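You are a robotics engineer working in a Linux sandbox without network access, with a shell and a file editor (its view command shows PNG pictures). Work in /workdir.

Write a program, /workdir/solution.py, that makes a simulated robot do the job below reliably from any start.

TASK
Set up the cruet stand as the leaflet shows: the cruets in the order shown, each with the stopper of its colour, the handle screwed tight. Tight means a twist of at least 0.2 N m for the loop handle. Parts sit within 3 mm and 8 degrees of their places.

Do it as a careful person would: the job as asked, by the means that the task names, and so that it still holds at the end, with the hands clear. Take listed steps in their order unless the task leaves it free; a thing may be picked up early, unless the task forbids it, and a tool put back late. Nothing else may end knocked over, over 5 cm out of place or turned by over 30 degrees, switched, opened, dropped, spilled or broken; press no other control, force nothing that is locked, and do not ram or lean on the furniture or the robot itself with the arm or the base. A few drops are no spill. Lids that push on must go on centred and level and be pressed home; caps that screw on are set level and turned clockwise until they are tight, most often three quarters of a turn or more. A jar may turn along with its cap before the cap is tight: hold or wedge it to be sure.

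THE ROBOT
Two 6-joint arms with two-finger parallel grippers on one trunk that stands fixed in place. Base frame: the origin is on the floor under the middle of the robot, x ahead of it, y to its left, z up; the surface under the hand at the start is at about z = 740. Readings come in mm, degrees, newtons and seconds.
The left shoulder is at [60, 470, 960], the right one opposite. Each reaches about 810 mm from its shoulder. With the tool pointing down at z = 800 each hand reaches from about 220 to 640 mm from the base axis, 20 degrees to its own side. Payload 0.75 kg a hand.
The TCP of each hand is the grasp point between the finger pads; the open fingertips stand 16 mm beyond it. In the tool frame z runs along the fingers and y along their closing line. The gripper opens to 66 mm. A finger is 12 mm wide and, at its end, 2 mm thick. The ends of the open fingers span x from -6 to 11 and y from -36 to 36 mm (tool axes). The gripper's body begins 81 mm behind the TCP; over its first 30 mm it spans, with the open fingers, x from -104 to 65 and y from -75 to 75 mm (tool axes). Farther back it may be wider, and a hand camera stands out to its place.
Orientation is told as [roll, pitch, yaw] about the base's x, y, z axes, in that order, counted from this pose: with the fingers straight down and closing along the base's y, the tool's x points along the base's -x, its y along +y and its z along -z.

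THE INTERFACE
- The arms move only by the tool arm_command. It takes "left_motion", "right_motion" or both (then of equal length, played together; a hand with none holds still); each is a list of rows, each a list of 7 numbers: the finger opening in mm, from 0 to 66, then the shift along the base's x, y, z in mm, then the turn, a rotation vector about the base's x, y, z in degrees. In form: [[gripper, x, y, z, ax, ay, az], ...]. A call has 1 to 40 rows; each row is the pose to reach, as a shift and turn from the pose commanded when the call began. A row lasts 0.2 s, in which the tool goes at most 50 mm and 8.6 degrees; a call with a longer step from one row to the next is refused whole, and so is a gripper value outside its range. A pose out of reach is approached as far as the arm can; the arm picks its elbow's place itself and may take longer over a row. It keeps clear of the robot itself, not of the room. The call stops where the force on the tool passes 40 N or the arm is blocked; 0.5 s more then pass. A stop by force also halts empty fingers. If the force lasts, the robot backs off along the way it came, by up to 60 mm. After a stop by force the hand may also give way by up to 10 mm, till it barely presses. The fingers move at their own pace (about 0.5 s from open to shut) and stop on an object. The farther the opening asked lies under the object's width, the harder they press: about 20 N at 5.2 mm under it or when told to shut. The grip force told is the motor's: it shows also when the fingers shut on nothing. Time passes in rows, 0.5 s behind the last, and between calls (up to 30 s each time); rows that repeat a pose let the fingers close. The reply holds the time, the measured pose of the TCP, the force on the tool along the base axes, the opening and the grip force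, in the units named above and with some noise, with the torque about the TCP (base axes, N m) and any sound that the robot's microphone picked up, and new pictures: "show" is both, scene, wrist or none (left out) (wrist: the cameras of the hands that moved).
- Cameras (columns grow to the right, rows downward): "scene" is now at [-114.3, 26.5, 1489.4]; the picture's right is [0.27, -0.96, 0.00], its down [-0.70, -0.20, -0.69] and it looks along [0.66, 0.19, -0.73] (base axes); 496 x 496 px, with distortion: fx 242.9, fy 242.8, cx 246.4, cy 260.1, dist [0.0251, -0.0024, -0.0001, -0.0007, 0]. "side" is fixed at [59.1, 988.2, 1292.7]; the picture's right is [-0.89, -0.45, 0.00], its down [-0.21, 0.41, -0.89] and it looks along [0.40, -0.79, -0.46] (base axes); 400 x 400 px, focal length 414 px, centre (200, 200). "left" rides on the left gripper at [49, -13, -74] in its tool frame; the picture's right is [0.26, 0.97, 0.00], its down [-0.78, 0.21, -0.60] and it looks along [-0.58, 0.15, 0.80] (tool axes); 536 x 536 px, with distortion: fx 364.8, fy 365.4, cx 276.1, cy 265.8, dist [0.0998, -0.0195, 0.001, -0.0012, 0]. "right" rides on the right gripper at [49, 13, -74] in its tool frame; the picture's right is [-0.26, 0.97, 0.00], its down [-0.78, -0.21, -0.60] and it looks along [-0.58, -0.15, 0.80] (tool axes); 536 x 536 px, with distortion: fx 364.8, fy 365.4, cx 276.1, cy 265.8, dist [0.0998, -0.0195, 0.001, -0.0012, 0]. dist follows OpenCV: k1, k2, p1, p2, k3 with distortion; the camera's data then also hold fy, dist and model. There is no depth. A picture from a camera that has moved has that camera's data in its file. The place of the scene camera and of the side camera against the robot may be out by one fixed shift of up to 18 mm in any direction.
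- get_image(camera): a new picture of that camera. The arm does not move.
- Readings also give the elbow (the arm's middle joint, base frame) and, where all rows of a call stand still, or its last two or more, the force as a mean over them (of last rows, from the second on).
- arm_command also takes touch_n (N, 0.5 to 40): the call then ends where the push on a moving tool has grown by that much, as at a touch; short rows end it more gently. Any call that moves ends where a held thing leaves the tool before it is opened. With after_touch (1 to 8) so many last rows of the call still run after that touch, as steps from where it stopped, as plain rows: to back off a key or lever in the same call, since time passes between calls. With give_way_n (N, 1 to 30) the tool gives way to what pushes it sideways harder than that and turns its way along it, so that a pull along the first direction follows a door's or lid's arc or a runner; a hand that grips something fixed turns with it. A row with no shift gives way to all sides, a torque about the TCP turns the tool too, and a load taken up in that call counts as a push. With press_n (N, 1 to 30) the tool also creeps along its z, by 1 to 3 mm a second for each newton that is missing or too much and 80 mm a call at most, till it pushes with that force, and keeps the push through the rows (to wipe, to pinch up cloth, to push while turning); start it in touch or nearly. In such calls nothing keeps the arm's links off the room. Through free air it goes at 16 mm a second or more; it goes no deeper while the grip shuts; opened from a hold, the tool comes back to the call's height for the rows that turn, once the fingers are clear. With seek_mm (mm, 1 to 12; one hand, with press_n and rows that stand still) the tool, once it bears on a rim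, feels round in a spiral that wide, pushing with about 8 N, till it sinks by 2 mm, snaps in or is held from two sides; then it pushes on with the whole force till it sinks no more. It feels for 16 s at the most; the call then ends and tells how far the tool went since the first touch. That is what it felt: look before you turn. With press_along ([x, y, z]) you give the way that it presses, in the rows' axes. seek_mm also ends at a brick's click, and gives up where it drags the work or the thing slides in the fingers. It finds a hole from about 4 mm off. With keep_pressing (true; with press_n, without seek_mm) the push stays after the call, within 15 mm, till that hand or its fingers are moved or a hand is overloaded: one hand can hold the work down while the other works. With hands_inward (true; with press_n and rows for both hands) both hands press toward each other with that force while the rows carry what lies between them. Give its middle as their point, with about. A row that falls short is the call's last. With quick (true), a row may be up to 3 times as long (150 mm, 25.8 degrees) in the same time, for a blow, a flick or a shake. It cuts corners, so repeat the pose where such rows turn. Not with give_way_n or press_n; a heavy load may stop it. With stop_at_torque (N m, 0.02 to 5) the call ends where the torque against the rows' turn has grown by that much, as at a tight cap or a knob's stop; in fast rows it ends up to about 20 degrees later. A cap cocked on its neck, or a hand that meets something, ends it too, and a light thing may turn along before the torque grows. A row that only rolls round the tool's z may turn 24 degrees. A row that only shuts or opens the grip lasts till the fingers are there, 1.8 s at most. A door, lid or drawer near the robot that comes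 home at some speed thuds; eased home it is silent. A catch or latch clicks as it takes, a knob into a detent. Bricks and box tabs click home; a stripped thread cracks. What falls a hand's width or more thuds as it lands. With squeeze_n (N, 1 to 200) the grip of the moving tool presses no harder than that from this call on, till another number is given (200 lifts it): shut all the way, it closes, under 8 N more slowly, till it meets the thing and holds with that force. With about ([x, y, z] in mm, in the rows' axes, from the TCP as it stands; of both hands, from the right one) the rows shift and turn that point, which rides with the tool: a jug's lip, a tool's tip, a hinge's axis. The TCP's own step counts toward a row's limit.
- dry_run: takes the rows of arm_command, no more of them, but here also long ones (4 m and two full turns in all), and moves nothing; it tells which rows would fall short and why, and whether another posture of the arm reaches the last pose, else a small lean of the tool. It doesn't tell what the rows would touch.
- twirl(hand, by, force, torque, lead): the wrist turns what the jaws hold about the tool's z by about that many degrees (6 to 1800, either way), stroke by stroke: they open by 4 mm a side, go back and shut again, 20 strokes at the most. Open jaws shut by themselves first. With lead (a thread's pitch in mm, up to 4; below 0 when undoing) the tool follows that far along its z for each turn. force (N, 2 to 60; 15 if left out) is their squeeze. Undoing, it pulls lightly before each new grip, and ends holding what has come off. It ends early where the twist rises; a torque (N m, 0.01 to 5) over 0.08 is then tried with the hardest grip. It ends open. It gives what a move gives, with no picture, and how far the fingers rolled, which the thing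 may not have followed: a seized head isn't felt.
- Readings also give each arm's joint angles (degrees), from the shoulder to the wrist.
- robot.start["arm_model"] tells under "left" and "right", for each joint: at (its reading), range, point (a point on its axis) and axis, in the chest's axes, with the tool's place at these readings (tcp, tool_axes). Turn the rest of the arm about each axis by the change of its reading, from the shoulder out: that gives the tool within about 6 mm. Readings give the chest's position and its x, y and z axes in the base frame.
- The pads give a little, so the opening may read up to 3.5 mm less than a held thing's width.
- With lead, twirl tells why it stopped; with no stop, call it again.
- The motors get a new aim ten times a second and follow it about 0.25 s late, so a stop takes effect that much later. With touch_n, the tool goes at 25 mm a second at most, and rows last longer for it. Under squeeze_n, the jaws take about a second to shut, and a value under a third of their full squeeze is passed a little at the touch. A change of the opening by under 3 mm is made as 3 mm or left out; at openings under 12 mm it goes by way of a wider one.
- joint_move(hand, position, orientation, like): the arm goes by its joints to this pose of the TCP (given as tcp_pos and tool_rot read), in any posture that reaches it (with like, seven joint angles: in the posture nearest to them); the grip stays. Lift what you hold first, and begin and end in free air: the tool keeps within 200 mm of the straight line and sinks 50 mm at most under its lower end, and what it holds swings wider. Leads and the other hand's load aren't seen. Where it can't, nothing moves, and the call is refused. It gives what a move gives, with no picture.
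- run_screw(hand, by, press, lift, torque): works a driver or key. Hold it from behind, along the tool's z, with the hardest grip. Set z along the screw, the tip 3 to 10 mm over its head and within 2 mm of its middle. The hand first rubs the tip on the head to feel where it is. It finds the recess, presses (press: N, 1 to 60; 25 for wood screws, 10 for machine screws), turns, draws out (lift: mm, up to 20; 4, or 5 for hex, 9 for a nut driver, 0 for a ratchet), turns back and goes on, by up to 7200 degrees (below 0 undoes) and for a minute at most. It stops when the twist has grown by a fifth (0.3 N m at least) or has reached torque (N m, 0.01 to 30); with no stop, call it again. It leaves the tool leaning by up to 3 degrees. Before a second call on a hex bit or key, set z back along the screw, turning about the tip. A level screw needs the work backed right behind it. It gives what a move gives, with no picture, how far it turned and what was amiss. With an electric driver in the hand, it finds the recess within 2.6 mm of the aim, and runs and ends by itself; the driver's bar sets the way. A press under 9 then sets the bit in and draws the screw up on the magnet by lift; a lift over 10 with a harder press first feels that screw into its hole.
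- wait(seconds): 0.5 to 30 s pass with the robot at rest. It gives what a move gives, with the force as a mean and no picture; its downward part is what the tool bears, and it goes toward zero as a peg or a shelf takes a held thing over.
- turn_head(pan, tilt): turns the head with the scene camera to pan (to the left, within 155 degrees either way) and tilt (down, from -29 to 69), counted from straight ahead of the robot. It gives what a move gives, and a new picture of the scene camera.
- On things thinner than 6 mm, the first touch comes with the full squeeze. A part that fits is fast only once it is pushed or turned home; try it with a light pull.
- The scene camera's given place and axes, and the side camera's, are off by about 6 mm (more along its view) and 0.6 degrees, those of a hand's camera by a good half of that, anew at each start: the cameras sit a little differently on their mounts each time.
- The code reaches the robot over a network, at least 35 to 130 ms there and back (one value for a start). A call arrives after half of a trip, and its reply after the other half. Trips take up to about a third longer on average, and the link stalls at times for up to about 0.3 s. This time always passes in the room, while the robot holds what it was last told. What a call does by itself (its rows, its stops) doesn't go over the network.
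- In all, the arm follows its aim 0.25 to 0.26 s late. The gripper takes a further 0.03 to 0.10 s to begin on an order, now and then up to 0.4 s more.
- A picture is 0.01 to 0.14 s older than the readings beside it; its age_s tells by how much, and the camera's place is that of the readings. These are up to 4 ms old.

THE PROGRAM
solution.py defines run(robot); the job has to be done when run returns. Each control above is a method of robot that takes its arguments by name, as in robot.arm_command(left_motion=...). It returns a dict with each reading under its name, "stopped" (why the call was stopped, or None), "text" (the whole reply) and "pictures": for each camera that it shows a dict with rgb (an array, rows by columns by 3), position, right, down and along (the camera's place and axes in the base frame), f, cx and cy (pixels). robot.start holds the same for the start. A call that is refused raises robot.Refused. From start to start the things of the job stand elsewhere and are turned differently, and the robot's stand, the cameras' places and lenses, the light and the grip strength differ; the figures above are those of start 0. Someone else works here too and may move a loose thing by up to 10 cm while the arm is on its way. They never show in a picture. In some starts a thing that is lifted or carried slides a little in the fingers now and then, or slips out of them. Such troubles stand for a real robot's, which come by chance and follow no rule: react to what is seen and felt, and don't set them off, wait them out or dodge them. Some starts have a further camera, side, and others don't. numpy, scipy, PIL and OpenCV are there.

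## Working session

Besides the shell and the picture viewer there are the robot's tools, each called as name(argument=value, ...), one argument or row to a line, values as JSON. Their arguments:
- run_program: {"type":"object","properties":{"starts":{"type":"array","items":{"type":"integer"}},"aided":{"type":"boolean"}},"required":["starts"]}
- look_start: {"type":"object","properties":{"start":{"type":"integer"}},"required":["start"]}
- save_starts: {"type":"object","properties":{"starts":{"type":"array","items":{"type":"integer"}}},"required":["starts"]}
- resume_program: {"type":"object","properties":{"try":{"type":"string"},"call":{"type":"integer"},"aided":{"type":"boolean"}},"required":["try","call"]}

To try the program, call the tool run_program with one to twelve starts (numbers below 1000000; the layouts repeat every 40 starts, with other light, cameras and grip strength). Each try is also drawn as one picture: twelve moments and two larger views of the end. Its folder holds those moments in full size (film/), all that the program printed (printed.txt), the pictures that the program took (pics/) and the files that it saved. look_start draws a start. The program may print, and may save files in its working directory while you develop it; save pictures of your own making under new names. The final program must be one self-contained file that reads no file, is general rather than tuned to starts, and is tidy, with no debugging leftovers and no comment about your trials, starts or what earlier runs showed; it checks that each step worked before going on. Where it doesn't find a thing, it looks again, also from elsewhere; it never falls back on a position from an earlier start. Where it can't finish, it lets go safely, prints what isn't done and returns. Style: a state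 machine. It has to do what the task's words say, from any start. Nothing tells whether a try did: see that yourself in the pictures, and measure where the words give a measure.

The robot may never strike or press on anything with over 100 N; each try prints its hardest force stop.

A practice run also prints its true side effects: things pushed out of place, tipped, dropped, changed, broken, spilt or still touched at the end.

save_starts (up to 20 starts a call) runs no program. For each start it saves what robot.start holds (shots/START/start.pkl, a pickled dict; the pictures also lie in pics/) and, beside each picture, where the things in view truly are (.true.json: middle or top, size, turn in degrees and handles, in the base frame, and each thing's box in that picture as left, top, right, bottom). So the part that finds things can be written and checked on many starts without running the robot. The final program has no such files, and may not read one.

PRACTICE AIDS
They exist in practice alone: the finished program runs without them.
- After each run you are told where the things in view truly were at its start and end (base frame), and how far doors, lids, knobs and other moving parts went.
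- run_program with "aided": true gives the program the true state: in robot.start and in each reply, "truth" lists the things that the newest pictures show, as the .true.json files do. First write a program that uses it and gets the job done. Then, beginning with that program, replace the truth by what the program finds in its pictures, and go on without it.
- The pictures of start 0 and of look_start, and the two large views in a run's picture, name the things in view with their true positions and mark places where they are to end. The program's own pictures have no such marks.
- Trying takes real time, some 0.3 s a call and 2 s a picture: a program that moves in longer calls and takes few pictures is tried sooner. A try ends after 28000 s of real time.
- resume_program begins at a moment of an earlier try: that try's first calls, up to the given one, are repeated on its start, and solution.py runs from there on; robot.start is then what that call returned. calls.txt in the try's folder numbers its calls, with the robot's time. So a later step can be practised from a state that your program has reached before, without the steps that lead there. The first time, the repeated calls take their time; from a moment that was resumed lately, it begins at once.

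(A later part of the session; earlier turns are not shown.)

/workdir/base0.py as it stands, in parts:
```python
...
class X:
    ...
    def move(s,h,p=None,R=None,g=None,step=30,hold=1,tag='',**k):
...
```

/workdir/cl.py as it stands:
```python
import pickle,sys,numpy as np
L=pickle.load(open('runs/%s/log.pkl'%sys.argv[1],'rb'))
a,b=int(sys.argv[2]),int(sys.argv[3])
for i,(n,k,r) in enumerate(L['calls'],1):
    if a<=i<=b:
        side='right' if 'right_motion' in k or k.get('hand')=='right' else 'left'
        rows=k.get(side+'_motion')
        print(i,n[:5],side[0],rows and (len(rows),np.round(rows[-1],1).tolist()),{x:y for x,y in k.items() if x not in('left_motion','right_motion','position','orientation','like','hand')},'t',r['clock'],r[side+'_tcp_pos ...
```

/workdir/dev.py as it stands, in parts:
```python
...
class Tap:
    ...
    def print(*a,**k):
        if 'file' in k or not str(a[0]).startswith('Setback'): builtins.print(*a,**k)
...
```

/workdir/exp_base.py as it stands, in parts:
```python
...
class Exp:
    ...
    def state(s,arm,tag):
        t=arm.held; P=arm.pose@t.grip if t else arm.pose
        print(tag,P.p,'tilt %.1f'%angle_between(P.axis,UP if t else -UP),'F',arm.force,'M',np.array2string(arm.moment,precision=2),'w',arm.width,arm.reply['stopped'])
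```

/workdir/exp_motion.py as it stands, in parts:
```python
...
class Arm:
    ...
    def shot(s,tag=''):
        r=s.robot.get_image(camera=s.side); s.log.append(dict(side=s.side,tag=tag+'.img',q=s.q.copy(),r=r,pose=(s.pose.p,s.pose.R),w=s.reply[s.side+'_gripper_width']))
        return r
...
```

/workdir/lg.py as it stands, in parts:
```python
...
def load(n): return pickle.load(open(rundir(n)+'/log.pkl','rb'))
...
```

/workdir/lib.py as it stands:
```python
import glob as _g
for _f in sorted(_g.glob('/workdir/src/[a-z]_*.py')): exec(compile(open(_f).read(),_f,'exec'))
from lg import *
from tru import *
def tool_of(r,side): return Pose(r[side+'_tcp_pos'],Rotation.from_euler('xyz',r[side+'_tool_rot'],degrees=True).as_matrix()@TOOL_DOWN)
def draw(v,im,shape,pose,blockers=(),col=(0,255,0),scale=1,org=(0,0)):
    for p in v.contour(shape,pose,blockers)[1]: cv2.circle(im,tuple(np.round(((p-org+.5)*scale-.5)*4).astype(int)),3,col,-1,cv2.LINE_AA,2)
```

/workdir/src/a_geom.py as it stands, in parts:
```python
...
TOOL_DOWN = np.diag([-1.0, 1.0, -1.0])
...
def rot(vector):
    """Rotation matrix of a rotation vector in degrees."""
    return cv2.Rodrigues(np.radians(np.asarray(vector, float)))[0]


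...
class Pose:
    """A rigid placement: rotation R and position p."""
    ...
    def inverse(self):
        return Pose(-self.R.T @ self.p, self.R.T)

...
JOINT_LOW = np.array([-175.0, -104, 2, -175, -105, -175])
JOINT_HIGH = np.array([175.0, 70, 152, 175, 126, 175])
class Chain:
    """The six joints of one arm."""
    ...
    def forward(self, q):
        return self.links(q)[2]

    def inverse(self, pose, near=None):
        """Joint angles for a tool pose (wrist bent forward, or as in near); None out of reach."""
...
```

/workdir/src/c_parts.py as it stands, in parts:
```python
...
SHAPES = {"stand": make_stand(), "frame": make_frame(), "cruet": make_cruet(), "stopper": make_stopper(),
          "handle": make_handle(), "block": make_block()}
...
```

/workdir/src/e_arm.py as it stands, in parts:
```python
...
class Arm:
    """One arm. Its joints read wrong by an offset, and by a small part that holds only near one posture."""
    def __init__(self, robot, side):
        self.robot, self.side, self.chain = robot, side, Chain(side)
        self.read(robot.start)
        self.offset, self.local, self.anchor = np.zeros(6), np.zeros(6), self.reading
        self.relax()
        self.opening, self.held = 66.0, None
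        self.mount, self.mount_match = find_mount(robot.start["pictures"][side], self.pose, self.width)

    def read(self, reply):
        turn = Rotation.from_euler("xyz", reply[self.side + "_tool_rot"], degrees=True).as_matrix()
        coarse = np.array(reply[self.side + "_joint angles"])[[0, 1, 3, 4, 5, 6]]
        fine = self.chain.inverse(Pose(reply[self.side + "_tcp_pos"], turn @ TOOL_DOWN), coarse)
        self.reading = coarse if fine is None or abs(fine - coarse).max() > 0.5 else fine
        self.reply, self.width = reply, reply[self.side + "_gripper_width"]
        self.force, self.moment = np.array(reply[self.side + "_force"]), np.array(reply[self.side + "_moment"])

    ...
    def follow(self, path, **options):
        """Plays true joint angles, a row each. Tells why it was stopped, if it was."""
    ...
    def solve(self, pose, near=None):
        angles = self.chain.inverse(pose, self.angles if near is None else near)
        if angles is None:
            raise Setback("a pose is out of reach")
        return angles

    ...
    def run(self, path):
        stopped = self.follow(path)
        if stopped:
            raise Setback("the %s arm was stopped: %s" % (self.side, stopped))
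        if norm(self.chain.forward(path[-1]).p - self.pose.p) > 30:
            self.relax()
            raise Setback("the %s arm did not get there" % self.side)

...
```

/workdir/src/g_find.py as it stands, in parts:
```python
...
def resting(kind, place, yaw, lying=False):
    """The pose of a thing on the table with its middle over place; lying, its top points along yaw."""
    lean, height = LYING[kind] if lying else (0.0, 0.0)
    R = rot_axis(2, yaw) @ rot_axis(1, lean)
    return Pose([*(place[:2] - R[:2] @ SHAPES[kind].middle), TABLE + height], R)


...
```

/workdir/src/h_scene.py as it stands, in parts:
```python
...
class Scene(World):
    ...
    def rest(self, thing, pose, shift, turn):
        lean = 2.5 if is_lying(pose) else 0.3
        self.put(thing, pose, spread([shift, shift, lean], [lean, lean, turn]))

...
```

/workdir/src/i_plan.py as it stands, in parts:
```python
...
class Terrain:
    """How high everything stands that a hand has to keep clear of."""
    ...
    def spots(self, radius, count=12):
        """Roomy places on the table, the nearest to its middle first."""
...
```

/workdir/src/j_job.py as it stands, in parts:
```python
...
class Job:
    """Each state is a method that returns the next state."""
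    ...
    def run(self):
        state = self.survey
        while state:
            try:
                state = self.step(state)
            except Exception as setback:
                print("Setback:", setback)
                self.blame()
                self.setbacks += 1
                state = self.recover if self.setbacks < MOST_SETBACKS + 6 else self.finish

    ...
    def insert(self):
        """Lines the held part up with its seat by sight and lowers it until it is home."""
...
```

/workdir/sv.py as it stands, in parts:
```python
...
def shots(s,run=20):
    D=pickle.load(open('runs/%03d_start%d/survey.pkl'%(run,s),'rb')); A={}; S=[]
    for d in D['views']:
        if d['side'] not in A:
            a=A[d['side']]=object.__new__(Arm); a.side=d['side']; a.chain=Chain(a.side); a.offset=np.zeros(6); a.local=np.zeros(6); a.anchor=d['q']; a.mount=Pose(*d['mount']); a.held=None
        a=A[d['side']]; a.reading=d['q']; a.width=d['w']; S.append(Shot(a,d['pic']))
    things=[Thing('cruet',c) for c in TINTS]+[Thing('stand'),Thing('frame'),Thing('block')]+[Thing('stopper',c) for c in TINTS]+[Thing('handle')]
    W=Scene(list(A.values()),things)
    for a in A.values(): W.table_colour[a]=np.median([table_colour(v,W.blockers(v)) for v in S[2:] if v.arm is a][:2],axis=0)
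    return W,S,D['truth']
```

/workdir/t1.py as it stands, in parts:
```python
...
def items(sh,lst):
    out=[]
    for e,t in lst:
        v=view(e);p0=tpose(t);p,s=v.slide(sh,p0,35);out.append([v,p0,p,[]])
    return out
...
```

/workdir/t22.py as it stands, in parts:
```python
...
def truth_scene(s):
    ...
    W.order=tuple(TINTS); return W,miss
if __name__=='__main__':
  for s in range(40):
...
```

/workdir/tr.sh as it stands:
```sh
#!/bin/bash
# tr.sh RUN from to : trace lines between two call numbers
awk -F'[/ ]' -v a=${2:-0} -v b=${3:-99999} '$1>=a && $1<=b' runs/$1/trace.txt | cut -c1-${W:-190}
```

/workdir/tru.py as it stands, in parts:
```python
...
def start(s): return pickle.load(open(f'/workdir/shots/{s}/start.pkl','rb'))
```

```bash
cd /workdir && cat sv.py | head -20; cat > mock2.py <<'E'
# runs the job's states on a fake robot with fake sight and random faults, to catch crashes
from t22 import *
import sv,traceback,random,types
G=Job.__init__.__globals__
class Refused(Exception): pass
class Fake:
    Refused=Refused
    def __init__(s,n,rnd):
        s.start=pickle.load(open('/workdir/shots/%d/start.pkl'%n,'rb')); s.st={}; s.n=0; s.rnd=rnd; s.job=None; s.fault=0
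        for h in('left','right'):
            q=np.array(s.start[h+'_joint angles'])[[0,1,3,4,5,6]]; s.st[h]=[Chain(h).forward(q),q,66.]
    def rep(s,stopped=None):
        r=dict(s.start); s.n+=1; r['stopped']=stopped; J=s.job
        for h,(P,q,g) in s.st.items():
            r[h+'_tcp_pos']=list(P.p); r[h+'_tool_rot']=list(Rotation.from_matrix(P.R@TOOL_DOWN).as_euler('xyz',degrees=True)); r[h+'_joint angles']=list(np.insert(q,2,0)); r[h+'_gripper_width']=g
            r[h+'_moment']=list(-P.axis*(0.1+(max(J.turned-1300,0)/40 if J.arm.held is J.handle and J.handle.seated else 0)))
        return r
    def arm_command(s,left_motion=None,right_motion=None,**k):
        J=s.job; stopped=None
        for h,m in(('left',left_motion),('right',right_motion)):
            if m:
                assert 0<len(m)<=40,len(m); P0,_,g=s.st[h]
                for row in m:
                    P=Pose(P0.p+row[1:4],rot(row[4:])@P0.R); q=Chain(h).inverse(P,s.st[h][1])
                    if q is None or (q<JOINT_LOW).any() or (q>JOINT_HIGH).any(): print('  call',s.n,J.name,h,'out of reach',P.p.round(),q if q is None else q.round()); continue
                    if row[0]>0: g=row[0]
                    elif g>0 and not J.arm.held: g=J.move.grasp.width if J.move and s.rnd.random()>s.fault else 0.
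                    s.st[h]=[P,q,g]
                    if 'touch_n' in k and s.rnd.random()<s.fault/3: stopped='touch'; break
                if J.arm.held and J.arm.held is not J.stand and s.rnd.random()<s.fault/12: s.st[h][2]=0.; stopped='left the tool'; t=J.arm.held; t.seated or s.drop(t)
        return s.rep(stopped)
    def drop(s,t):
        T=Terrain(s.job.scene); t.fell=resting(t.kind,s.rnd.choice(T.spots(50)),s.rnd.uniform(0,360),t.kind!='frame')
    def __getattr__(s,n): return lambda **k:s.rep()
def go(a):
    n,fault=a; rnd=random.Random(n); F=Fake(n,rnd); F.fault=fault; W0,_=truth_scene(n); log=[]
    G['find_mount']=lambda p,t,o:(Pose([49,-13,-74]),1.)
    Arm.lead=lambda s,a,w:np.zeros(6)
    Arm.take_picture=lambda s:(s.follow([s.angles]),types.SimpleNamespace(arm=s,verdicts={}))[1]
    G['table_colour']=lambda *a:np.zeros(3)
    class J(Job):
        def step(s,state):
            s.name=state.__name__
            try: return state()
            except Setback as e: log.append(s.name+': '+str(e)); raise
            except Exception: print(traceback.format_exc()); s.setbacks+=10; raise
    job=J(F); job.name=''; F.job=job; S=job.scene; by={t.name:t for t in W0.things}
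    def observe(shot): shot.verdicts={t:rnd.random()>fault/4 or t is not shot.arm.held for t in S.things}
    def find(t,shots): t.shape,t.seated=SHAPES[t.kind],False; S.rest(t,getattr(t,'fell',None) or by[t.name].pose,1,1)
    def leaf(shots):
        if len(shots)>1 and n%2: return False
        S.order,S.wall,S.leaflets=W0.order,W0.wall,W0.leaflets; return True
    def mp(shots): S.clutter,S.on_table=W0.clutter,W0.on_table
    S.observe,S.find,S.read_leaflet,S.map_table=observe,find,leaf,mp; S.blockers=lambda *a:[]; S.check_stance=lambda *a:None; S.likeliest=lambda sh,t,p:p[0]
    S.post_yaw=lambda *a:10.; S.enter=S.follow=lambda *a:None
    G['print']=lambda *a:log.append(a[0][:200]) if a[0]!='Setback:' else None
    job.run(); return n,F.n,job.moves,job.setbacks,(log if not fault else log[-1:])
if __name__=='__main__':
    from multiprocessing import Pool
    for r in Pool(2).imap(go,[(n,float(sys.argv[2])) for n in eval(sys.argv[1])]): print(*r)
E
time python3 mock2.py "[4,5,7,8]" 0; time python3 mock2.py "[4,5,6,9]" 0.1
```

```text
from lib import *
SS=[1,3,4,5,6,7,11,15,20,26,32,36]
def survey(s,run=20):
    D=pickle.load(open('runs/%03d_start%d/survey.pkl'%(run,s),'rb')); V=[]
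    for d in D['views']:
        T=Chain(d['side']).forward(d['q']); v=View(d['pic'],T@Pose(*d['mount'])); v.tool=T; v.w=d['w']; v.side=d['side']; v.q=d['q']; V.append(v)
    return V,D['truth']
TN={'stand':'cruet stand','frame':'ring frame','handle':'loop handle','block':'drilled stopper block'}
def shots(s,run=20):
    D=pickle.load(open('runs/%03d_start%d/survey.pkl'%(run,s),'rb')); A={}; S=[]
    for d in D['views']:
        if d['side'] not in A:
            a=A[d['side']]=object.__new__(Arm); a.side=d['side']; a.chain=Chain(a.side); a.offset=np.zeros(6); a.local=np.zeros(6); a.anchor=d['q']; a.mount=Pose(*d['mount']); a.held=None
        a=A[d['side']]; a.reading=d['q']; a.width=d['w']; S.append(Shot(a,d['pic']))
    things=[Thing('cruet',c) for c in TINTS]+[Thing('stand'),Thing('frame'),Thing('block')]+[Thing('stopper',c) for c in TINTS]+[Thing('handle')]
    W=Scene(list(A.values()),things)
    for a in A.values(): W.table_colour[a]=np.median([table_colour(v,W.blockers(v)) for v in S[2:] if v.arm is a][:2],axis=0)
    return W,S,D['truth']multiprocessing.pool.RemoteTraceback: 
"""
Traceback (most recent call last):
  File "/workdir/mock2.py", line 47, in go
    job=J(F); job.name=''; F.job=job; S=job.scene; by={t.name:t for t in W0.things}
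  File "/workdir/src/j_job.py", line 20, in __init__
    self.arms = [Arm(robot, "left"), Arm(robot, "right")]
                 ~~~^^^^^^^^^^^^^^^
  File "/workdir/src/e_arm.py", line 19, in __init__
    self.relax()
    ~~~~~~~~~~^^
  File "/workdir/src/e_arm.py", line 165, in relax
    self.read(self.robot.joint_move(hand=self.side, position=position, orientation=turn, like=like))
              ~~~~~~~~~~~~~~~~~~~~~^^^^^^^^^^^^^^^^^^^^^^^^^^^^^^^^^^^^^^^^^^^^^^^^^^^^^^^^^^^^^^^^
  File "/workdir/mock2.py", line 34, in <lambda>
    def __getattr__(s,n): return lambda **k:s.rep()
                                            ~~~~~^^
  File "/workdir/mock2.py", line 16, in rep
    r[h+'_moment']=list(-P.axis*(0.1+(max(J.turned-1300,0)/40 if J.arm.held is J.handle and J.handle.seated else 0)))
                                                                 ^^^^^
AttributeError: 'NoneType' object has no attribute 'arm'
"""

The above exception was the direct cause of the following exception:

Traceback (most recent call last):
  File "/workdir/mock2.py", line 60, in <module>
    for r in Pool(2).imap(go,[(n,float(sys.argv[2])) for n in eval(sys.argv[1])]): print(*r)
             ~~~~~~~~~~~~^^^^^^^^^^^^^^^^^^^^^^^^^^^^^^^^^^^^^^^^^^^^^^^^^^^^^^^^
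AttributeError: 'NoneType' object has no attribute 'arm'

real	0m0.514s
user	0m0.544s
sys	0m0.128s
multiprocessing.pool.RemoteTraceback: 
"""
Traceback (most recent call last):
  File "/workdir/mock2.py", line 47, in go
    job=J(F); job.name=''; F.job=job; S=job.scene; by={t.name:t for t in W0.things}
  File "/workdir/src/j_job.py", line 20, in __init__
    self.arms = [Arm(robot, "left"), Arm(robot, "right")]
                 ~~~^^^^^^^^^^^^^^^
  File "/workdir/src/e_arm.py", line 19, in __init__
    self.relax()
    ~~~~~~~~~~^^
  File "/workdir/src/e_arm.py", line 165, in relax
    self.read(self.robot.joint_move(hand=self.side, position=position, orientation=turn, like=like))
              ~~~~~~~~~~~~~~~~~~~~~^^^^^^^^^^^^^^^^^^^^^^^^^^^^^^^^^^^^^^^^^^^^^^^^^^^^^^^^^^^^^^^^
  File "/workdir/mock2.py", line 34, in <lambda>
    def __getattr__(s,n): return lambda **k:s.rep()
                                            ~~~~~^^
  File "/workdir/mock2.py", line 16, in rep
    r[h+'_moment']=list(-P.axis*(0.1+(max(J.turned-1300,0)/40 if J.arm.held is J.handle and J.handle.seated else 0)))
                                                                 ^^^^^
AttributeError: 'NoneType' object has no attribute 'arm'
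"""

The above exception was the direct cause of the following exception:

Traceback (most recent call last):
  File "/workdir/mock2.py", line 60, in <module>
    for r in Pool(2).imap(go,[(n,float(sys.argv[2])) for n in eval(sys.argv[1])]): print(*r)
             ~~~~~~~~~~~~^^^^^^^^^^^^^^^^^^^^^^^^^^^^^^^^^^^^^^^^^^^^^^^^^^^^^^^^
AttributeError: 'NoneType' object has no attribute 'arm'

real	0m0.371s
user	0m0.514s
sys	0m0.056s
```

```bash
cd /workdir && sed -i 's/if J.arm.held is J.handle and/if J and J.arm.held is J.handle and/' mock2.py; (time python3 mock2.py "[4,5,7,8]" 0;  python3 mock2.py "[4,5,6,9]" 0.1) 2>&1 | tail -40 | cut -c1-300
```

```text
4 401 15 0 ['The cruet stand is set up.']
5 490 19 0 ['The cruet stand is set up.']
7 471 18 0 ['The cruet stand is set up.']
8 381 14 0 ['The cruet stand is set up.']

real	0m21.532s
user	0m40.731s
sys	0m0.086s
/workdir/src/e_arm.py:75: UserWarning: Gimbal lock detected. Setting third angle to zero since it is not possible to uniquely determine all angles.
  self.read(self.robot.arm_command(**{self.side + "_motion": rows}, **options))
/workdir/src/e_arm.py:165: UserWarning: Gimbal lock detected. Setting third angle to zero since it is not possible to uniquely determine all angles.
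  self.read(self.robot.joint_move(hand=self.side, position=position, orientation=turn, like=like))
4 1075 53 23 ['The cruet stand is set up.']
5 703 33 14 ['The cruet stand is set up.']
6 531 25 12 ['The cruet stand is set up.']
9 595 26 11 ['The cruet stand is set up.']
```

run_program(
  starts=[4,5,6,7,8,9,10,12],
  aided=true,
)

```text
start 4: the program ran to its end; ended at 1191 s after 698 calls; force stops 0; side effects: none; picture: runs/032_start4/film.png
truly, at the start (base frame, mm): cruet stand middle [471.0, 93.0, 778.0], turned -76.0 degrees; ring frame middle [496.0, 320.0, 751.0], turned 62.0 degrees; pink cruet middle [413.0, -124.0, 785.0], turned -57.0 degrees; pink stopper middle [286.0, -288.0, 750.0], turned -81.0 degrees; green cruet middle [333.0, 62.0, 785.0], turned -120.0 degrees; green stopper middle [497.0, -57.0, 759.0], turned 73.0 degrees; yellow cruet middle [468.0, -195.0, 785.0], turned -86.0 degrees; yellow stopper middle [282.0, -171.0, 759.0], turned 86.0 degrees; blue cruet middle [319.0, 140.0, 785.0], turned -22.0 degrees; blue stopper middle [424.0, -347.0, 759.0], turned -6.0 degrees; loop handle middle [339.0, 251.0, 749.0], turned 121.0 degrees; drilled stopper block middle [345.0, -175.0, 752.0], turned -90.0 degrees; cruet leaflet middle [727.0, 281.0, 873.0], turned -91.0 degrees; candelabra leaflet middle [726.0, -149.0, 873.0], turned 90.0 degrees
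truly, at the end (base frame, mm): cruet stand middle [447.0, 133.0, 778.0], turned -77.0 degrees; ring frame middle [447.0, 133.0, 793.0], turned 10.0 degrees; pink cruet middle [408.0, 159.0, 801.0], turned 17.0 degrees; pink stopper middle [408.0, 159.0, 851.0], turned 31.0 degrees; green cruet middle [421.0, 94.0, 801.0], turned -110.0 degrees; green stopper middle [421.0, 95.0, 851.0], turned 59.0 degrees; yellow cruet middle [485.0, 107.0, 801.0], turned 36.0 degrees; yellow stopper middle [486.0, 107.0, 851.0], turned 86.0 degrees; blue cruet middle [474.0, 171.0, 801.0], turned 36.0 degrees; blue stopper middle [474.0, 171.0, 851.0], turned 11.0 degrees; loop handle middle [447.0, 133.0, 855.0], turned 172.0 degrees; large tree tier middle [450.0, -490.0, 770.0], turned -79.0 degrees; medium tree tier middle [360.0, -650.0, 769.0], turned -79.0 degrees; pointed tree top middle [510.0, -650.0, 771.0], turned -79.0 degrees; drilled stopper block middle [345.0, -175.0, 752.0], turned -90.0 degrees; tree leaflet middle [724.0, -581.0, 873.0], turned -90.0 degrees
The cruet stand is set up.
calls 698 pics 158 clock 1191 real 1068 moves 22 surveys 2

start 5: the program ran to its end; ended at 1095 s after 581 calls; force stops 0; side effects: none; picture: runs/032_start5/film.png
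truly, at the start (base frame, mm): cruet stand middle [523.0, -42.0, 778.0], turned 6.0 degrees; ring frame middle [532.0, 121.0, 751.0], turned -179.0 degrees; pink cruet middle [454.0, -206.0, 785.0], turned 93.0 degrees; pink stopper middle [288.0, 1.0, 759.0], turned 164.0 degrees; green cruet middle [416.0, -287.0, 785.0], turned -116.0 degrees; green stopper middle [400.0, -57.0, 759.0], turned 11.0 degrees; yellow cruet middle [580.0, -164.0, 785.0], turned -93.0 degrees; yellow stopper middle [478.0, -275.0, 759.0], turned 36.0 degrees; blue cruet middle [394.0, 87.0, 785.0], turned -59.0 degrees; blue stopper middle [350.0, 15.0, 759.0], turned 154.0 degrees; loop handle middle [460.0, 270.0, 749.0], turned -120.0 degrees; drilled stopper block middle [345.0, -225.0, 752.0], turned -90.0 degrees; candelabra leaflet middle [726.0, -199.0, 873.0], turned 90.0 degrees; large tree tier middle [450.0, -540.0, 770.0], turned -79.0 degrees
truly, at the end (base frame, mm): cruet stand middle [489.0, 136.0, 778.0], turned -2.0 degrees; ring frame middle [489.0, 136.0, 793.0], turned 89.0 degrees; pink cruet middle [457.0, 169.0, 801.0], turned 96.0 degrees; pink stopper middle [457.0, 169.0, 851.0], turned 148.0 degrees; green cruet middle [456.0, 103.0, 801.0], turned -162.0 degrees; green stopper middle [456.0, 103.0, 851.0], turned 11.0 degrees; yellow cruet middle [522.0, 102.0, 801.0], turned -68.0 degrees; yellow stopper middle [521.0, 102.0, 851.0], turned 24.0 degrees; blue cruet middle [524.0, 168.0, 801.0], turned -43.0 degrees; blue stopper middle [523.0, 168.0, 851.0], turned 121.0 degrees; loop handle middle [489.0, 136.0, 855.0], turned 18.0 degrees; large tree tier middle [450.0, -540.0, 770.0], turned -79.0 degrees; drilled stopper block middle [345.0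, -225.0, 752.0], turned -90.0 degrees; medium tree tier middle [360.0, -700.0, 769.0], turned -79.0 degrees; pointed tree top middle [510.0, -700.0, 771.0], turned -79.0 degrees; cruet leaflet middle [724.0, 229.0, 873.0], turned -90.0 degrees
The cruet stand is set up.
calls 581 pics 144 clock 1095 real 1016 moves 19 surveys 1

start 6: the program ran to its end; ended at 422 s after 247 calls; force stops 0; side effects: cs cruet blue broken; picture: runs/032_start6/film.png
truly, at the start (base frame, mm): cruet stand middle [416.0, 114.0, 778.0], turned -92.0 degrees; ring frame middle [408.0, 378.0, 751.0], turned -78.0 degrees; pink cruet middle [546.0, -180.0, 785.0], turned 58.0 degrees; pink stopper middle [266.0, -42.0, 759.0], turned 104.0 degrees; green cruet middle [550.0, 140.0, 785.0], turned -32.0 degrees; green stopper middle [487.0, -291.0, 759.0], turned 64.0 degrees; yellow cruet middle [294.0, -159.0, 785.0], turned 70.0 degrees; yellow stopper middle [300.0, 16.0, 759.0], turned -79.0 degrees; blue cruet middle [300.0, 118.0, 785.0], turned -78.0 degrees; blue stopper middle [349.0, -25.0, 750.0], turned 2.0 degrees; loop handle middle [535.0, -28.0, 749.0], turned -118.0 degrees; drilled stopper block middle [364.0, -152.0, 752.0], turned -88.0 degrees; large tree tier middle [450.0, -440.0, 770.0], turned -79.0 degrees; candelabra leaflet middle [726.0, -99.0, 873.0], turned 90.0 degrees
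truly, at the end (base frame, mm): cruet stand middle [416.0, 114.0, 778.0], turned -92.0 degrees; ring frame middle [416.0, 114.0, 793.0], turned 86.0 degrees; pink cruet middle [546.0, -180.0, 785.0], turned 58.0 degrees; pink stopper middle [266.0, -42.0, 759.0], turned 104.0 degrees; green cruet middle [550.0, 140.0, 785.0], turned -32.0 degrees; green stopper middle [487.0, -291.0, 759.0], turned 64.0 degrees; yellow cruet middle [294.0, -159.0, 785.0], turned 70.0 degrees; yellow stopper middle [300.0, 16.0, 759.0], turned -79.0 degrees; blue cruet middle [-5089.0, -8142.0, -60027.0], turned 157.0 degrees; blue stopper middle [349.0, -25.0, 750.0], turned 2.0 degrees; loop handle middle [535.0, -28.0, 749.0], turned -118.0 degrees; large tree tier middle [450.0, -440.0, 770.0], turned -79.0 degrees; medium tree tier middle [360.0, -600.0, 769.0], turned -79.0 degrees; pointed tree top middle [510.0, -600.0, 771.0], turned -79.0 degrees; drilled stopper block middle [364.0, -152.0, 752.0], turned -88.0 degrees; tree leaflet middle [723.0, -531.0, 873.0], turned -90.0 degrees
Not done: the blue cruet is not in its place; the yellow cruet is not in its place; the green cruet is not in its place; the pink cruet is not in its place; the blue stopper is not in its place; the yellow stopper is not in its place; the green stopper is not in its place; the pink stopper is not in its place; the handle is not in its place; the handle is not tight
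calls 247 pics 107 clock 422 real 341 moves 4 surveys 9

start 7: the program ran to its end; ended at 1088 s after 621 calls; force stops 0; side effects: none; picture: runs/032_start7/film.png
truly, at the start (base frame, mm): cruet stand middle [554.0, 195.0, 778.0], turned -81.0 degrees; ring frame middle [436.0, 415.0, 751.0], turned 168.0 degrees; pink cruet middle [309.0, 80.0, 785.0], turned -28.0 degrees; pink stopper middle [336.0, -110.0, 759.0], turned -45.0 degrees; green cruet middle [487.0, -131.0, 785.0], turned 29.0 degrees; green stopper middle [342.0, -265.0, 759.0], turned 78.0 degrees; yellow cruet middle [602.0, -68.0, 785.0], turned -53.0 degrees; yellow stopper middle [389.0, 135.0, 759.0], turned 83.0 degrees; blue cruet middle [519.0, -221.0, 785.0], turned -111.0 degrees; blue stopper middle [527.0, 35.0, 759.0], turned 89.0 degrees; loop handle middle [604.0, 34.0, 749.0], turned 11.0 degrees; drilled stopper block middle [395.0, -75.0, 752.0], turned -90.0 degrees; large tree tier middle [500.0, -390.0, 770.0], turned -79.0 degrees
truly, at the end (base frame, mm): cruet stand middle [503.0, 225.0, 778.0], turned -82.0 degrees; ring frame middle [503.0, 225.0, 793.0], turned -173.0 degrees; pink cruet middle [466.0, 254.0, 801.0], turned 0.0 degrees; pink stopper middle [466.0, 254.0, 851.0], turned -90.0 degrees; green cruet middle [475.0, 188.0, 801.0], turned 26.0 degrees; green stopper middle [475.0, 188.0, 851.0], turned -71.0 degrees; yellow cruet middle [540.0, 196.0, 801.0], turned 52.0 degrees; yellow stopper middle [539.0, 196.0, 851.0], turned 39.0 degrees; blue cruet middle [532.0, 262.0, 801.0], turned 7.0 degrees; blue stopper middle [532.0, 262.0, 851.0], turned 134.0 degrees; loop handle middle [503.0, 225.0, 855.0], turned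 8.0 degrees; medium tree tier middle [410.0, -550.0, 769.0], turned -79.0 degrees; large tree tier middle [500.0, -390.0, 770.0], turned -79.0 degrees; pointed tree top middle [560.0, -550.0, 771.0], turned -79.0 degrees; tree leaflet middle [774.0, -481.0, 873.0], turned -90.0 degrees
The cruet stand is set up.
calls 621 pics 166 clock 1088 real 991 moves 20 surveys 3

start 8: the program ran to its end; ended at 914 s after 516 calls; force stops 0; side effects: none; picture: runs/032_start8/film.png
truly, at the start (base frame, mm): cruet stand middle [491.0, 215.0, 778.0], turned 167.0 degrees; ring frame middle [458.0, 402.0, 751.0], turned 145.0 degrees; pink cruet middle [544.0, 56.0, 785.0], turned 164.0 degrees; pink stopper middle [487.0, -19.0, 759.0], turned -121.0 degrees; green cruet middle [434.0, 61.0, 785.0], turned -52.0 degrees; green stopper middle [511.0, -73.0, 759.0], turned 126.0 degrees; yellow cruet middle [286.0, 32.0, 785.0], turned 91.0 degrees; yellow stopper middle [353.0, 85.0, 759.0], turned 112.0 degrees; blue cruet middle [438.0, -124.0, 785.0], turned 65.0 degrees; blue stopper middle [456.0, -188.0, 759.0], turned 41.0 degrees; loop handle middle [328.0, 242.0, 749.0], turned 66.0 degrees; drilled stopper block middle [345.0, -75.0, 752.0], turned -90.0 degrees; cruet leaflet middle [724.0, 379.0, 873.0], turned -90.0 degrees; candelabra leaflet middle [726.0, -49.0, 873.0], turned 90.0 degrees; large tree tier middle [450.0, -390.0, 770.0], turned -79.0 degrees
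truly, at the end (base frame, mm): cruet stand middle [491.0, 215.0, 778.0], turned 167.0 degrees; ring frame middle [491.0, 215.0, 793.0], turned 76.0 degrees; pink cruet middle [467.0, 255.0, 801.0], turned 134.0 degrees; pink stopper middle [466.0, 255.0, 851.0], turned -166.0 degrees; green cruet middle [452.0, 190.0, 801.0], turned -42.0 degrees; green stopper middle [452.0, 190.0, 851.0], turned -160.0 degrees; yellow cruet middle [516.0, 175.0, 801.0], turned 124.0 degrees; yellow stopper middle [516.0, 175.0, 851.0], turned -168.0 degrees; blue cruet middle [531.0, 239.0, 801.0], turned 18.0 degrees; blue stopper middle [531.0, 239.0, 851.0], turned 57.0 degrees; loop handle middle [491.0, 215.0, 855.0], turned -162.0 degrees; large tree tier middle [450.0, -390.0, 770.0], turned -79.0 degrees; medium tree tier middle [360.0, -550.0, 769.0], turned -79.0 degrees; pointed tree top middle [510.0, -550.0, 771.0], turned -79.0 degrees; tree leaflet middle [724.0, -481.0, 873.0], turned -90.0 degrees; cruet leaflet middle [724.0, 379.0, 873.0], turned -90.0 degrees
The cruet stand is set up.
calls 516 pics 125 clock 914 real 904 moves 14 surveys 1

start 9: the program ran to its end; ended at 1211 s after 690 calls; force stops 0; side effects: none; picture: runs/032_start9/film.png
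truly, at the start (base frame, mm): cruet stand middle [508.0, 29.0, 778.0], turned -89.0 degrees; ring frame middle [528.0, 262.0, 751.0], turned 117.0 degrees; pink cruet middle [368.0, -26.0, 785.0], turned 136.0 degrees; pink stopper middle [456.0, -351.0, 759.0], turned -19.0 degrees; green cruet middle [493.0, -244.0, 785.0], turned 82.0 degrees; green stopper middle [457.0, -172.0, 759.0], turned -180.0 degrees; yellow cruet middle [478.0, -108.0, 785.0], turned 124.0 degrees; yellow stopper middle [361.0, 75.0, 759.0], turned 98.0 degrees; blue cruet middle [550.0, -156.0, 785.0], turned -35.0 degrees; blue stopper middle [513.0, -361.0, 759.0], turned 163.0 degrees; loop handle middle [388.0, 181.0, 749.0], turned -172.0 degrees; drilled stopper block middle [395.0, -175.0, 752.0], turned -90.0 degrees
truly, at the end (base frame, mm): cruet stand middle [506.0, 201.0, 778.0], turned -90.0 degrees; ring frame middle [506.0, 201.0, 793.0], turned 179.0 degrees; pink cruet middle [474.0, 234.0, 801.0], turned -147.0 degrees; pink stopper middle [474.0, 234.0, 851.0], turned 87.0 degrees; green cruet middle [473.0, 169.0, 801.0], turned 126.0 degrees; green stopper middle [473.0, 169.0, 851.0], turned -165.0 degrees; yellow cruet middle [538.0, 167.0, 801.0], turned -164.0 degrees; yellow stopper middle [538.0, 167.0, 851.0], turned 68.0 degrees; blue cruet middle [539.0, 233.0, 801.0], turned -35.0 degrees; blue stopper middle [539.0, 233.0, 851.0], turned 104.0 degrees; loop handle middle [506.0, 201.0, 855.0], turned -176.0 degrees; large tree tier middle [500.0, -490.0, 770.0], turned -79.0 degrees; medium tree tier middle [410.0, -650.0, 769.0], turned -79.0 degrees; drilled stopper block middle [395.0, -175.0, 752.0], turned -90.0 degrees; pointed tree top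 middle [560.0, -650.0, 771.0], turned -79.0 degrees
The cruet stand is set up.
calls 690 pics 168 clock 1210 real 1066 moves 22 surveys 2

start 10: the program ran to its end; ended at 1254 s after 727 calls; force stops 0; side effects: none; picture: runs/032_start10/film.png
truly, at the start (base frame, mm): cruet stand middle [477.0, 71.0, 778.0], turned -3.0 degrees; ring frame middle [403.0, 295.0, 751.0], turned -60.0 degrees; pink cruet middle [321.0, 65.0, 785.0], turned 75.0 degrees; pink stopper middle [478.0, -170.0, 759.0], turned 86.0 degrees; green cruet middle [546.0, 247.0, 785.0], turned 114.0 degrees; green stopper middle [470.0, -40.0, 759.0], turned 141.0 degrees; yellow cruet middle [341.0, -302.0, 785.0], turned -5.0 degrees; yellow stopper middle [430.0, -195.0, 759.0], turned 78.0 degrees; blue cruet middle [535.0, -50.0, 785.0], turned 114.0 degrees; blue stopper middle [554.0, -157.0, 759.0], turned -127.0 degrees; loop handle middle [293.0, 269.0, 749.0], turned -153.0 degrees; drilled stopper block middle [345.0, -125.0, 752.0], turned -90.0 degrees; candelabra leaflet middle [726.0, -99.0, 873.0], turned 90.0 degrees
truly, at the end (base frame, mm): cruet stand middle [428.0, 125.0, 778.0], turned -4.0 degrees; ring frame middle [428.0, 125.0, 793.0], turned -93.0 degrees; pink cruet middle [397.0, 160.0, 801.0], turned 90.0 degrees; pink stopper middle [397.0, 160.0, 851.0], turned 58.0 degrees; green cruet middle [394.0, 94.0, 801.0], turned 92.0 degrees; green stopper middle [394.0, 95.0, 851.0], turned -74.0 degrees; yellow cruet middle [459.0, 91.0, 801.0], turned 113.0 degrees; yellow stopper middle [458.0, 91.0, 851.0], turned 30.0 degrees; blue cruet middle [463.0, 157.0, 801.0], turned 68.0 degrees; blue stopper middle [463.0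, 157.0, 851.0], turned -96.0 degrees; loop handle middle [428.0, 125.0, 855.0], turned 157.0 degrees; large tree tier middle [450.0, -440.0, 770.0], turned -79.0 degrees; medium tree tier middle [360.0, -600.0, 769.0], turned -79.0 degrees; pointed tree top middle [510.0, -600.0, 771.0], turned -79.0 degrees; cruet leaflet middle [712.0, 333.0, 873.0], turned -90.0 degrees; drilled stopper block middle [345.0, -125.0, 752.0], turned -90.0 degrees
The cruet stand is set up.
calls 727 pics 161 clock 1254 real 1126 moves 20 surveys 1

start 12: the program ran to its end; ended at 966 s after 556 calls; force stops 0; side effects: none; picture: runs/032_start12/film.png
truly, at the start (base frame, mm): cruet stand middle [496.0, 236.0, 778.0], turned 36.0 degrees; ring frame middle [507.0, 446.0, 751.0], turned 168.0 degrees; pink cruet middle [320.0, -248.0, 785.0], turned 18.0 degrees; pink stopper middle [354.0, 198.0, 759.0], turned 27.0 degrees; green cruet middle [580.0, -224.0, 785.0], turned 93.0 degrees; green stopper middle [442.0, 5.0, 759.0], turned -172.0 degrees; yellow cruet middle [472.0, 71.0, 785.0], turned 94.0 degrees; yellow stopper middle [292.0, 66.0, 759.0], turned 103.0 degrees; blue cruet middle [498.0, -65.0, 785.0], turned 48.0 degrees; blue stopper middle [439.0, -199.0, 759.0], turned -116.0 degrees; loop handle middle [350.0, 411.0, 749.0], turned 87.0 degrees; drilled stopper block middle [345.0, -75.0, 752.0], turned -90.0 degrees; large tree tier middle [450.0, -390.0, 770.0], turned -79.0 degrees; candelabra leaflet middle [726.0, -49.0, 873.0], turned 90.0 degrees
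truly, at the end (base frame, mm): cruet stand middle [495.0, 237.0, 778.0], turned 37.0 degrees; ring frame middle [495.0, 237.0, 793.0], turned 127.0 degrees; pink cruet middle [449.0, 243.0, 801.0], turned -52.0 degrees; pink stopper middle [449.0, 243.0, 851.0], turned -17.0 degrees; green cruet middle [490.0, 191.0, 801.0], turned -143.0 degrees; green stopper middle [490.0, 191.0, 851.0], turned 173.0 degrees; yellow cruet middle [542.0, 231.0, 801.0], turned 159.0 degrees; yellow stopper middle [542.0, 231.0, 851.0], turned 60.0 degrees; blue cruet middle [502.0, 284.0, 801.0], turned 126.0 degrees; blue stopper middle [502.0, 283.0, 851.0], turned 5.0 degrees; loop handle middle [495.0, 237.0, 855.0], turned 26.0 degrees; large tree tier middle [450.0, -390.0, 770.0], turned -79.0 degrees; medium tree tier middle [360.0, -550.0, 769.0], turned -79.0 degrees; pointed tree top middle [510.0, -550.0, 771.0], turned -79.0 degrees; cruet leaflet middle [724.0, 379.0, 873.0], turned -90.0 degrees; tree leaflet middle [724.0, -481.0, 873.0], turned -90.0 degrees
The cruet stand is set up.
calls 556 pics 129 clock 966 real 844 moves 16 surveys 1
```

```bash
cd /workdir && cat > sm.sh <<'E'
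#!/bin/bash
# sm.sh RUNPREFIX : the notable lines of each trace
for d in runs/$1_*; do echo "#### $d"; grep -E "SETBACK|CRASH|lost|missed|-- withdraw|-- survey" $d/trace.txt | tail -n +2 | cut -c1-${W:-130}; done
E
chmod +x sm.sh; ./sm.sh 032; W=170 ./tr.sh 032_start6 50 110 | grep -v find
```

```text
#### runs/032_start10
96/31    missed green stopper (0.17 0.73 False [0.2 0.1 0.2 0.  0.  0. ])
266/65 !! SETBACK the green stopper met something over the table
277/67 !! SETBACK the green stopper met something over the table
287/69 !! SETBACK the green stopper met something over the table
297/71 !! SETBACK the green stopper met something over the table
307/73 !! SETBACK the green stopper met something over the table
318/75 !! SETBACK the green stopper met something over the table
507/115 -- withdraw T[324, 52] y-96 t0 z740
612/138    missed blue stopper (0.11 0.63 False [ 0.4  0.2 -0.  -0.   0.1  0. ])
#### runs/032_start12
259/68    missed blue cruet (0.52 0.71 False [ 0.2 -0.   0.1  0.1  0.1 -0. ])
#### runs/032_start4
70/22 !! SETBACK the left arm was stopped: stopped in row 4 (left hand): the held thing
75/23 -- survey 
95/33    missed stand (0.06 0.85 False [ 0.7  0.3 -0.3  0.6  0.3 -0.9])
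372/97    missed pink stopper (0.17 1.00 False [-1.  -0.7  1.4  0.3 -2.1 -0.3])
374/98    missed pink stopper (0.18 1.00 False [-0.1 -1.1  0.  -0.  -2.4  2.2])
428/106    missed pink stopper (0.19 1.00 False [-1.8  0.6 -1.9 -0.1  0.1  0. ])
428/106 -- withdraw T[286, -288] y-81 t90 z735
633/149    missed pink stopper (0.44 0.76 False [-0.1  0.2 -0.3 -0.2  0.1  0.1])
642/150    missed pink stopper (0.48 0.90 False [ 0.2 -0.  -0.  -0.3 -0.1 -0.2])
649/151    missed pink stopper (0.44 0.77 False [ 0.1  0.  -0.2 -0.2  0.1 -0. ])
657/152    missed pink stopper (0.48 0.88 False [ 0.2 -0.2  0.  -0.4 -0.  -0.1])
665/153    missed pink stopper (0.48 0.83 False [ 0.1 -0.1 -0.  -0.3 -0.  -0. ])
675/154    missed pink stopper (0.46 0.76 False [ 0.   0.  -0.1 -0.2  0.1 -0. ])
#### runs/032_start5
474/122    missed pink stopper (0.17 0.79 False [ 0.2 -0.1 -0.1  0.  -0.1  0. ])
#### runs/032_start6
76/26 !! SETBACK the left arm was stopped: stopped in row 5 (left hand): the held thing
81/27 -- survey 
101/37 -- survey 
122/47 -- survey 
143/57 -- survey 
163/67 -- survey 
184/77 -- survey 
205/87 -- survey 
225/97 -- survey 
246/107 -- survey 
#### runs/032_start7
33/14    missed handle (0.17 0.88 False [ 0.  -0.6 -1.3  0.7 -0.7  0.3])
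33/14    lost handle (0.18 0.87 False [-0.3  2.4 -0.5  0.9 -0.4  1. ])
43/16 -- survey 
63/26 -- survey 
509/142    missed handle (0.08 0.96 False [-3.3  2.4 -1.2  1.2 -0.5 -3.4])
#### runs/032_start8
260/68 !! SETBACK the yellow stopper did not go home
278/72 !! SETBACK the yellow stopper did not go home
#### runs/032_start9
188/49    missed blue cruet (0.48 0.70 False [-0.1  0.  -0.4 -0.   0.  -0. ])
188/49    lost blue cruet (0.47 0.71 False [-0.3  0.3 -0.1 -0.1  0.1 -0. ])
219/55 -- survey 
263/68 -- withdraw T[550, -156] y-35 t0 z740
520/131 !! SETBACK the pink stopper did not go home
50/19    held frame 0.61 0.50 [-0.  -0.6 -3.8 -0.3  0.3  1.1]
52/20    held frame 0.62 0.50 [-0. -0. -0. -0. -0.  0.]
53/20    entry frame [-0.3 -0.1 39.9]
55/20    down frame [ 0.7 -0.4  0. ]
56/21    held frame 0.54 0.48 [-0.  -0.  -0.   0.1  0.   0. ]
56/21    in frame [ 0.7 -0.4  0.1] 0.29
62/22    after T[416, 114] y88 t0 z782 [413.3 112.1 791.6] True stand T[416, 114] y-92 t0 z740 ([413.3 112.  740. ] 87.05)
62/22 == MOVE blue cruet left 8 270 cost 0.42 from [296.8 118.7 790. ]  to None None T[300, 118] y-78 t0 z740
71/25 -- grip T[300, 118] y-78 t0 z740
71/25    grip blue cruet [ 0.5  0.  -1.2] [-0.2 -0.1 -0.1]
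74/26    held blue cruet 0.55 0.89 [ 0.  -0.   0.7 -0.6 -0.1  0. ]
76/26 !! SETBACK the left arm was stopped: stopped in row 5 (left hand): the held thing
76/26 -- recover T[-5089, -8142] y157 t127 z-60071
81/27 -- survey 
101/37 -- survey 
```

```bash
cd /workdir && python3 cl.py 032_start6 70 82 | cut -c1-260; python3 - <<'E'
import pickle
L=pickle.load(open('/workdir/runs/032_start6/log.pkl','rb'))
for i in range(73,78):
    n,k,r=L['calls'][i-1]; print(i,r['text'][:100].replace('\n',' | '),[ (t['name'],t['centre'],t['tilt']) for t in r.get('truth',[]) if t['name']=='blue cruet'], [l for l in r['text'].split('\n') if 'sound' in l or 'heard' in l])
print(L['calls'][75][1])
E
ls runs/032_start6/film; python3 vw.py 032_start6 70 82 400
```

```text
70 arm_c l (1, [42.0, 0.0, 0.0, 0.0, 0.0, 0.0, 0.0]) {'show': 'wrist'} t 129.8 [301.6, 119.6, 831.9] F [-1.4, 3.0, 1.3] M [-0.06, -0.11, 0.02] w 41.9 0.0 q6 -44.6  
71 arm_c l (2, [42.0, -2.9, -1.6, -0.3, 0.0, 0.0, -0.4]) {} t 131.0 [300.1, 118.3, 831.8] F [0.0, 0.8, 1.3] M [-0.01, -0.08, -0.02] w 41.9 0.0 q6 -44.7  
72 arm_c l (3, [0.0, 0.0, 0.0, 0.0, 0.0, 0.0, 0.0]) {} t 132.4 [299.9, 118.2, 831.8] F [-0.2, 0.4, 4.0] M [0.08, -0.04, -0.01] w 20.0 33.1 q6 -44.8  
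73 arm_c l (4, [0.0, 2.1, -4.1, 54.9, -1.7, -1.1, -0.5]) {} t 133.9 [297.6, 118.4, 868.5] F [0.7, -1.2, -4.7] M [-0.05, -0.06, 0.02] w 20.0 33.1 q6 -43.5  
74 arm_c l (1, [0.0, 0.0, 0.0, 0.0, 0.0, 0.0, 0.0]) {'show': 'wrist'} t 134.7 [297.4, 117.6, 870.2] F [1.5, -1.8, -4.6] M [0.07, 0.03, -0.01] w 20.0 33.2 q6 -43.7  
75 arm_c l (6, [0.0, -3.1, 2.6, 66.0, 0.1, 0.3, -0.5]) {} t 136.8 [296.5, 118.3, 926.2] F [-0.9, 1.1, -0.4] M [-0.04, 0.0, -0.02] w 0.0 25.8 q6 -42.6 stopped in row 5 (left hand): the held t 
76 joint l None {} t 137.6 [296.4, 118.2, 924.9] F [-0.5, 0.0, 2.8] M [-0.06, 0.0, 0.02] w 0.0 26.1 q6 -42.6  
77 joint l None {} t 138.4 [296.1, 118.7, 923.1] F [0.5, -0.5, 2.5] M [-0.04, 0.04, 0.02] w 0.0 26.5 q6 -42.6  
78 arm_c l (3, [0.0, 1.2, -1.3, 7.4, -1.0, -0.7, 0.0]) {} t 139.5 [296.1, 119.0, 922.8] F [0.4, -2.4, 0.4] M [0.13, 0.07, -0.09] w 0.0 25.3 q6 -42.7  
79 arm_c l (6, [0.0, -1.7, 1.9, 77.5, -0.7, -0.6, -0.5]) {} t 141.3 [295.5, 119.6, 990.3] F [0.2, -0.6, -4.5] M [-0.13, -0.18, 0.05] w 0.0 25.4 q6 -41.4  
80 arm_c l (3, [66.0, 0.0, 0.0, 0.0, 0.0, 0.0, 0.0]) {} t 142.8 [295.3, 119.8, 993.2] F [-1.0, 0.5, -3.7] M [-0.21, -0.09, 0.03] w 65.9 0.1 q6 -41.5  
81 arm_c l (1, [66.0, 0.0, 0.0, 0.0, 0.0, 0.0, 0.0]) {'show': 'wrist'} t 143.6 [295.4, 119.7, 993.5] F [-0.9, -1.2, -3.4] M [-0.2, -0.12, 0.02] w 65.9 0.0 q6 -41.5  
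82 arm_c l (20, [66.0, 17.0, -8.6, -22.1, 20.3, 24.7, 99.1]) {} t 148.4 [311.3, 111.4, 982.0] F [-6.5, 6.0, -2.4] M [-0.11, -0.15, 0.01] w 65.9 0.1 q6 56.2  
73 clock: 133.9 | left_tcp_pos: [297.6, 118.4, 868.5] | left_tool_rot: [-2.3, -8.8, -90.7] | left_force: [0.7 [('blue cruet', [298.0, 119.0, 822.0], 0)] []
74 clock: 134.7 | left_tcp_pos: [297.4, 117.6, 870.2] | left_tool_rot: [-2.3, -9.1, -90.7] | left_force: [1.5 [('blue cruet', [297.0, 118.0, 823.0], 0)] []
75 clock: 136.8 | left_tcp_pos: [296.5, 118.3, 926.2] | left_tool_rot: [-2.5, -9.0, -91.3] | left_force: [-0. [('blue cruet', [177.0, 248.0, 514.0], 58)] []
76 clock: 137.6 | left_tcp_pos: [296.4, 118.2, 924.9] | left_tool_rot: [-2.6, -8.8, -91.3] | left_force: [-0. [('blue cruet', [-5089.0, -8142.0, -60027.0], 127)] ['heard: crash']
77 clock: 138.4 | left_tcp_pos: [296.1, 118.7, 923.1] | left_tool_rot: [-2.7, -8.7, -91.3] | left_force: [0.5 [('blue cruet', [-5089.0, -8142.0, -60027.0], 127)] []
{'hand': 'left', 'position': [296.5, 118.3, 926.2], 'orientation': [-2.5, -9.0, -91.3], 'like': [52.5, 13.3, 0.0, 99.2, 8.5, 62.3, -42.6]}
00_0s.png
01_18s.png
02_61s.png
03_82s.png
04_108s.png
05_137s.png
06_166s.png
07_211s.png
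08_251s.png
09_299s.png
10_373s.png
11_422s.png
```

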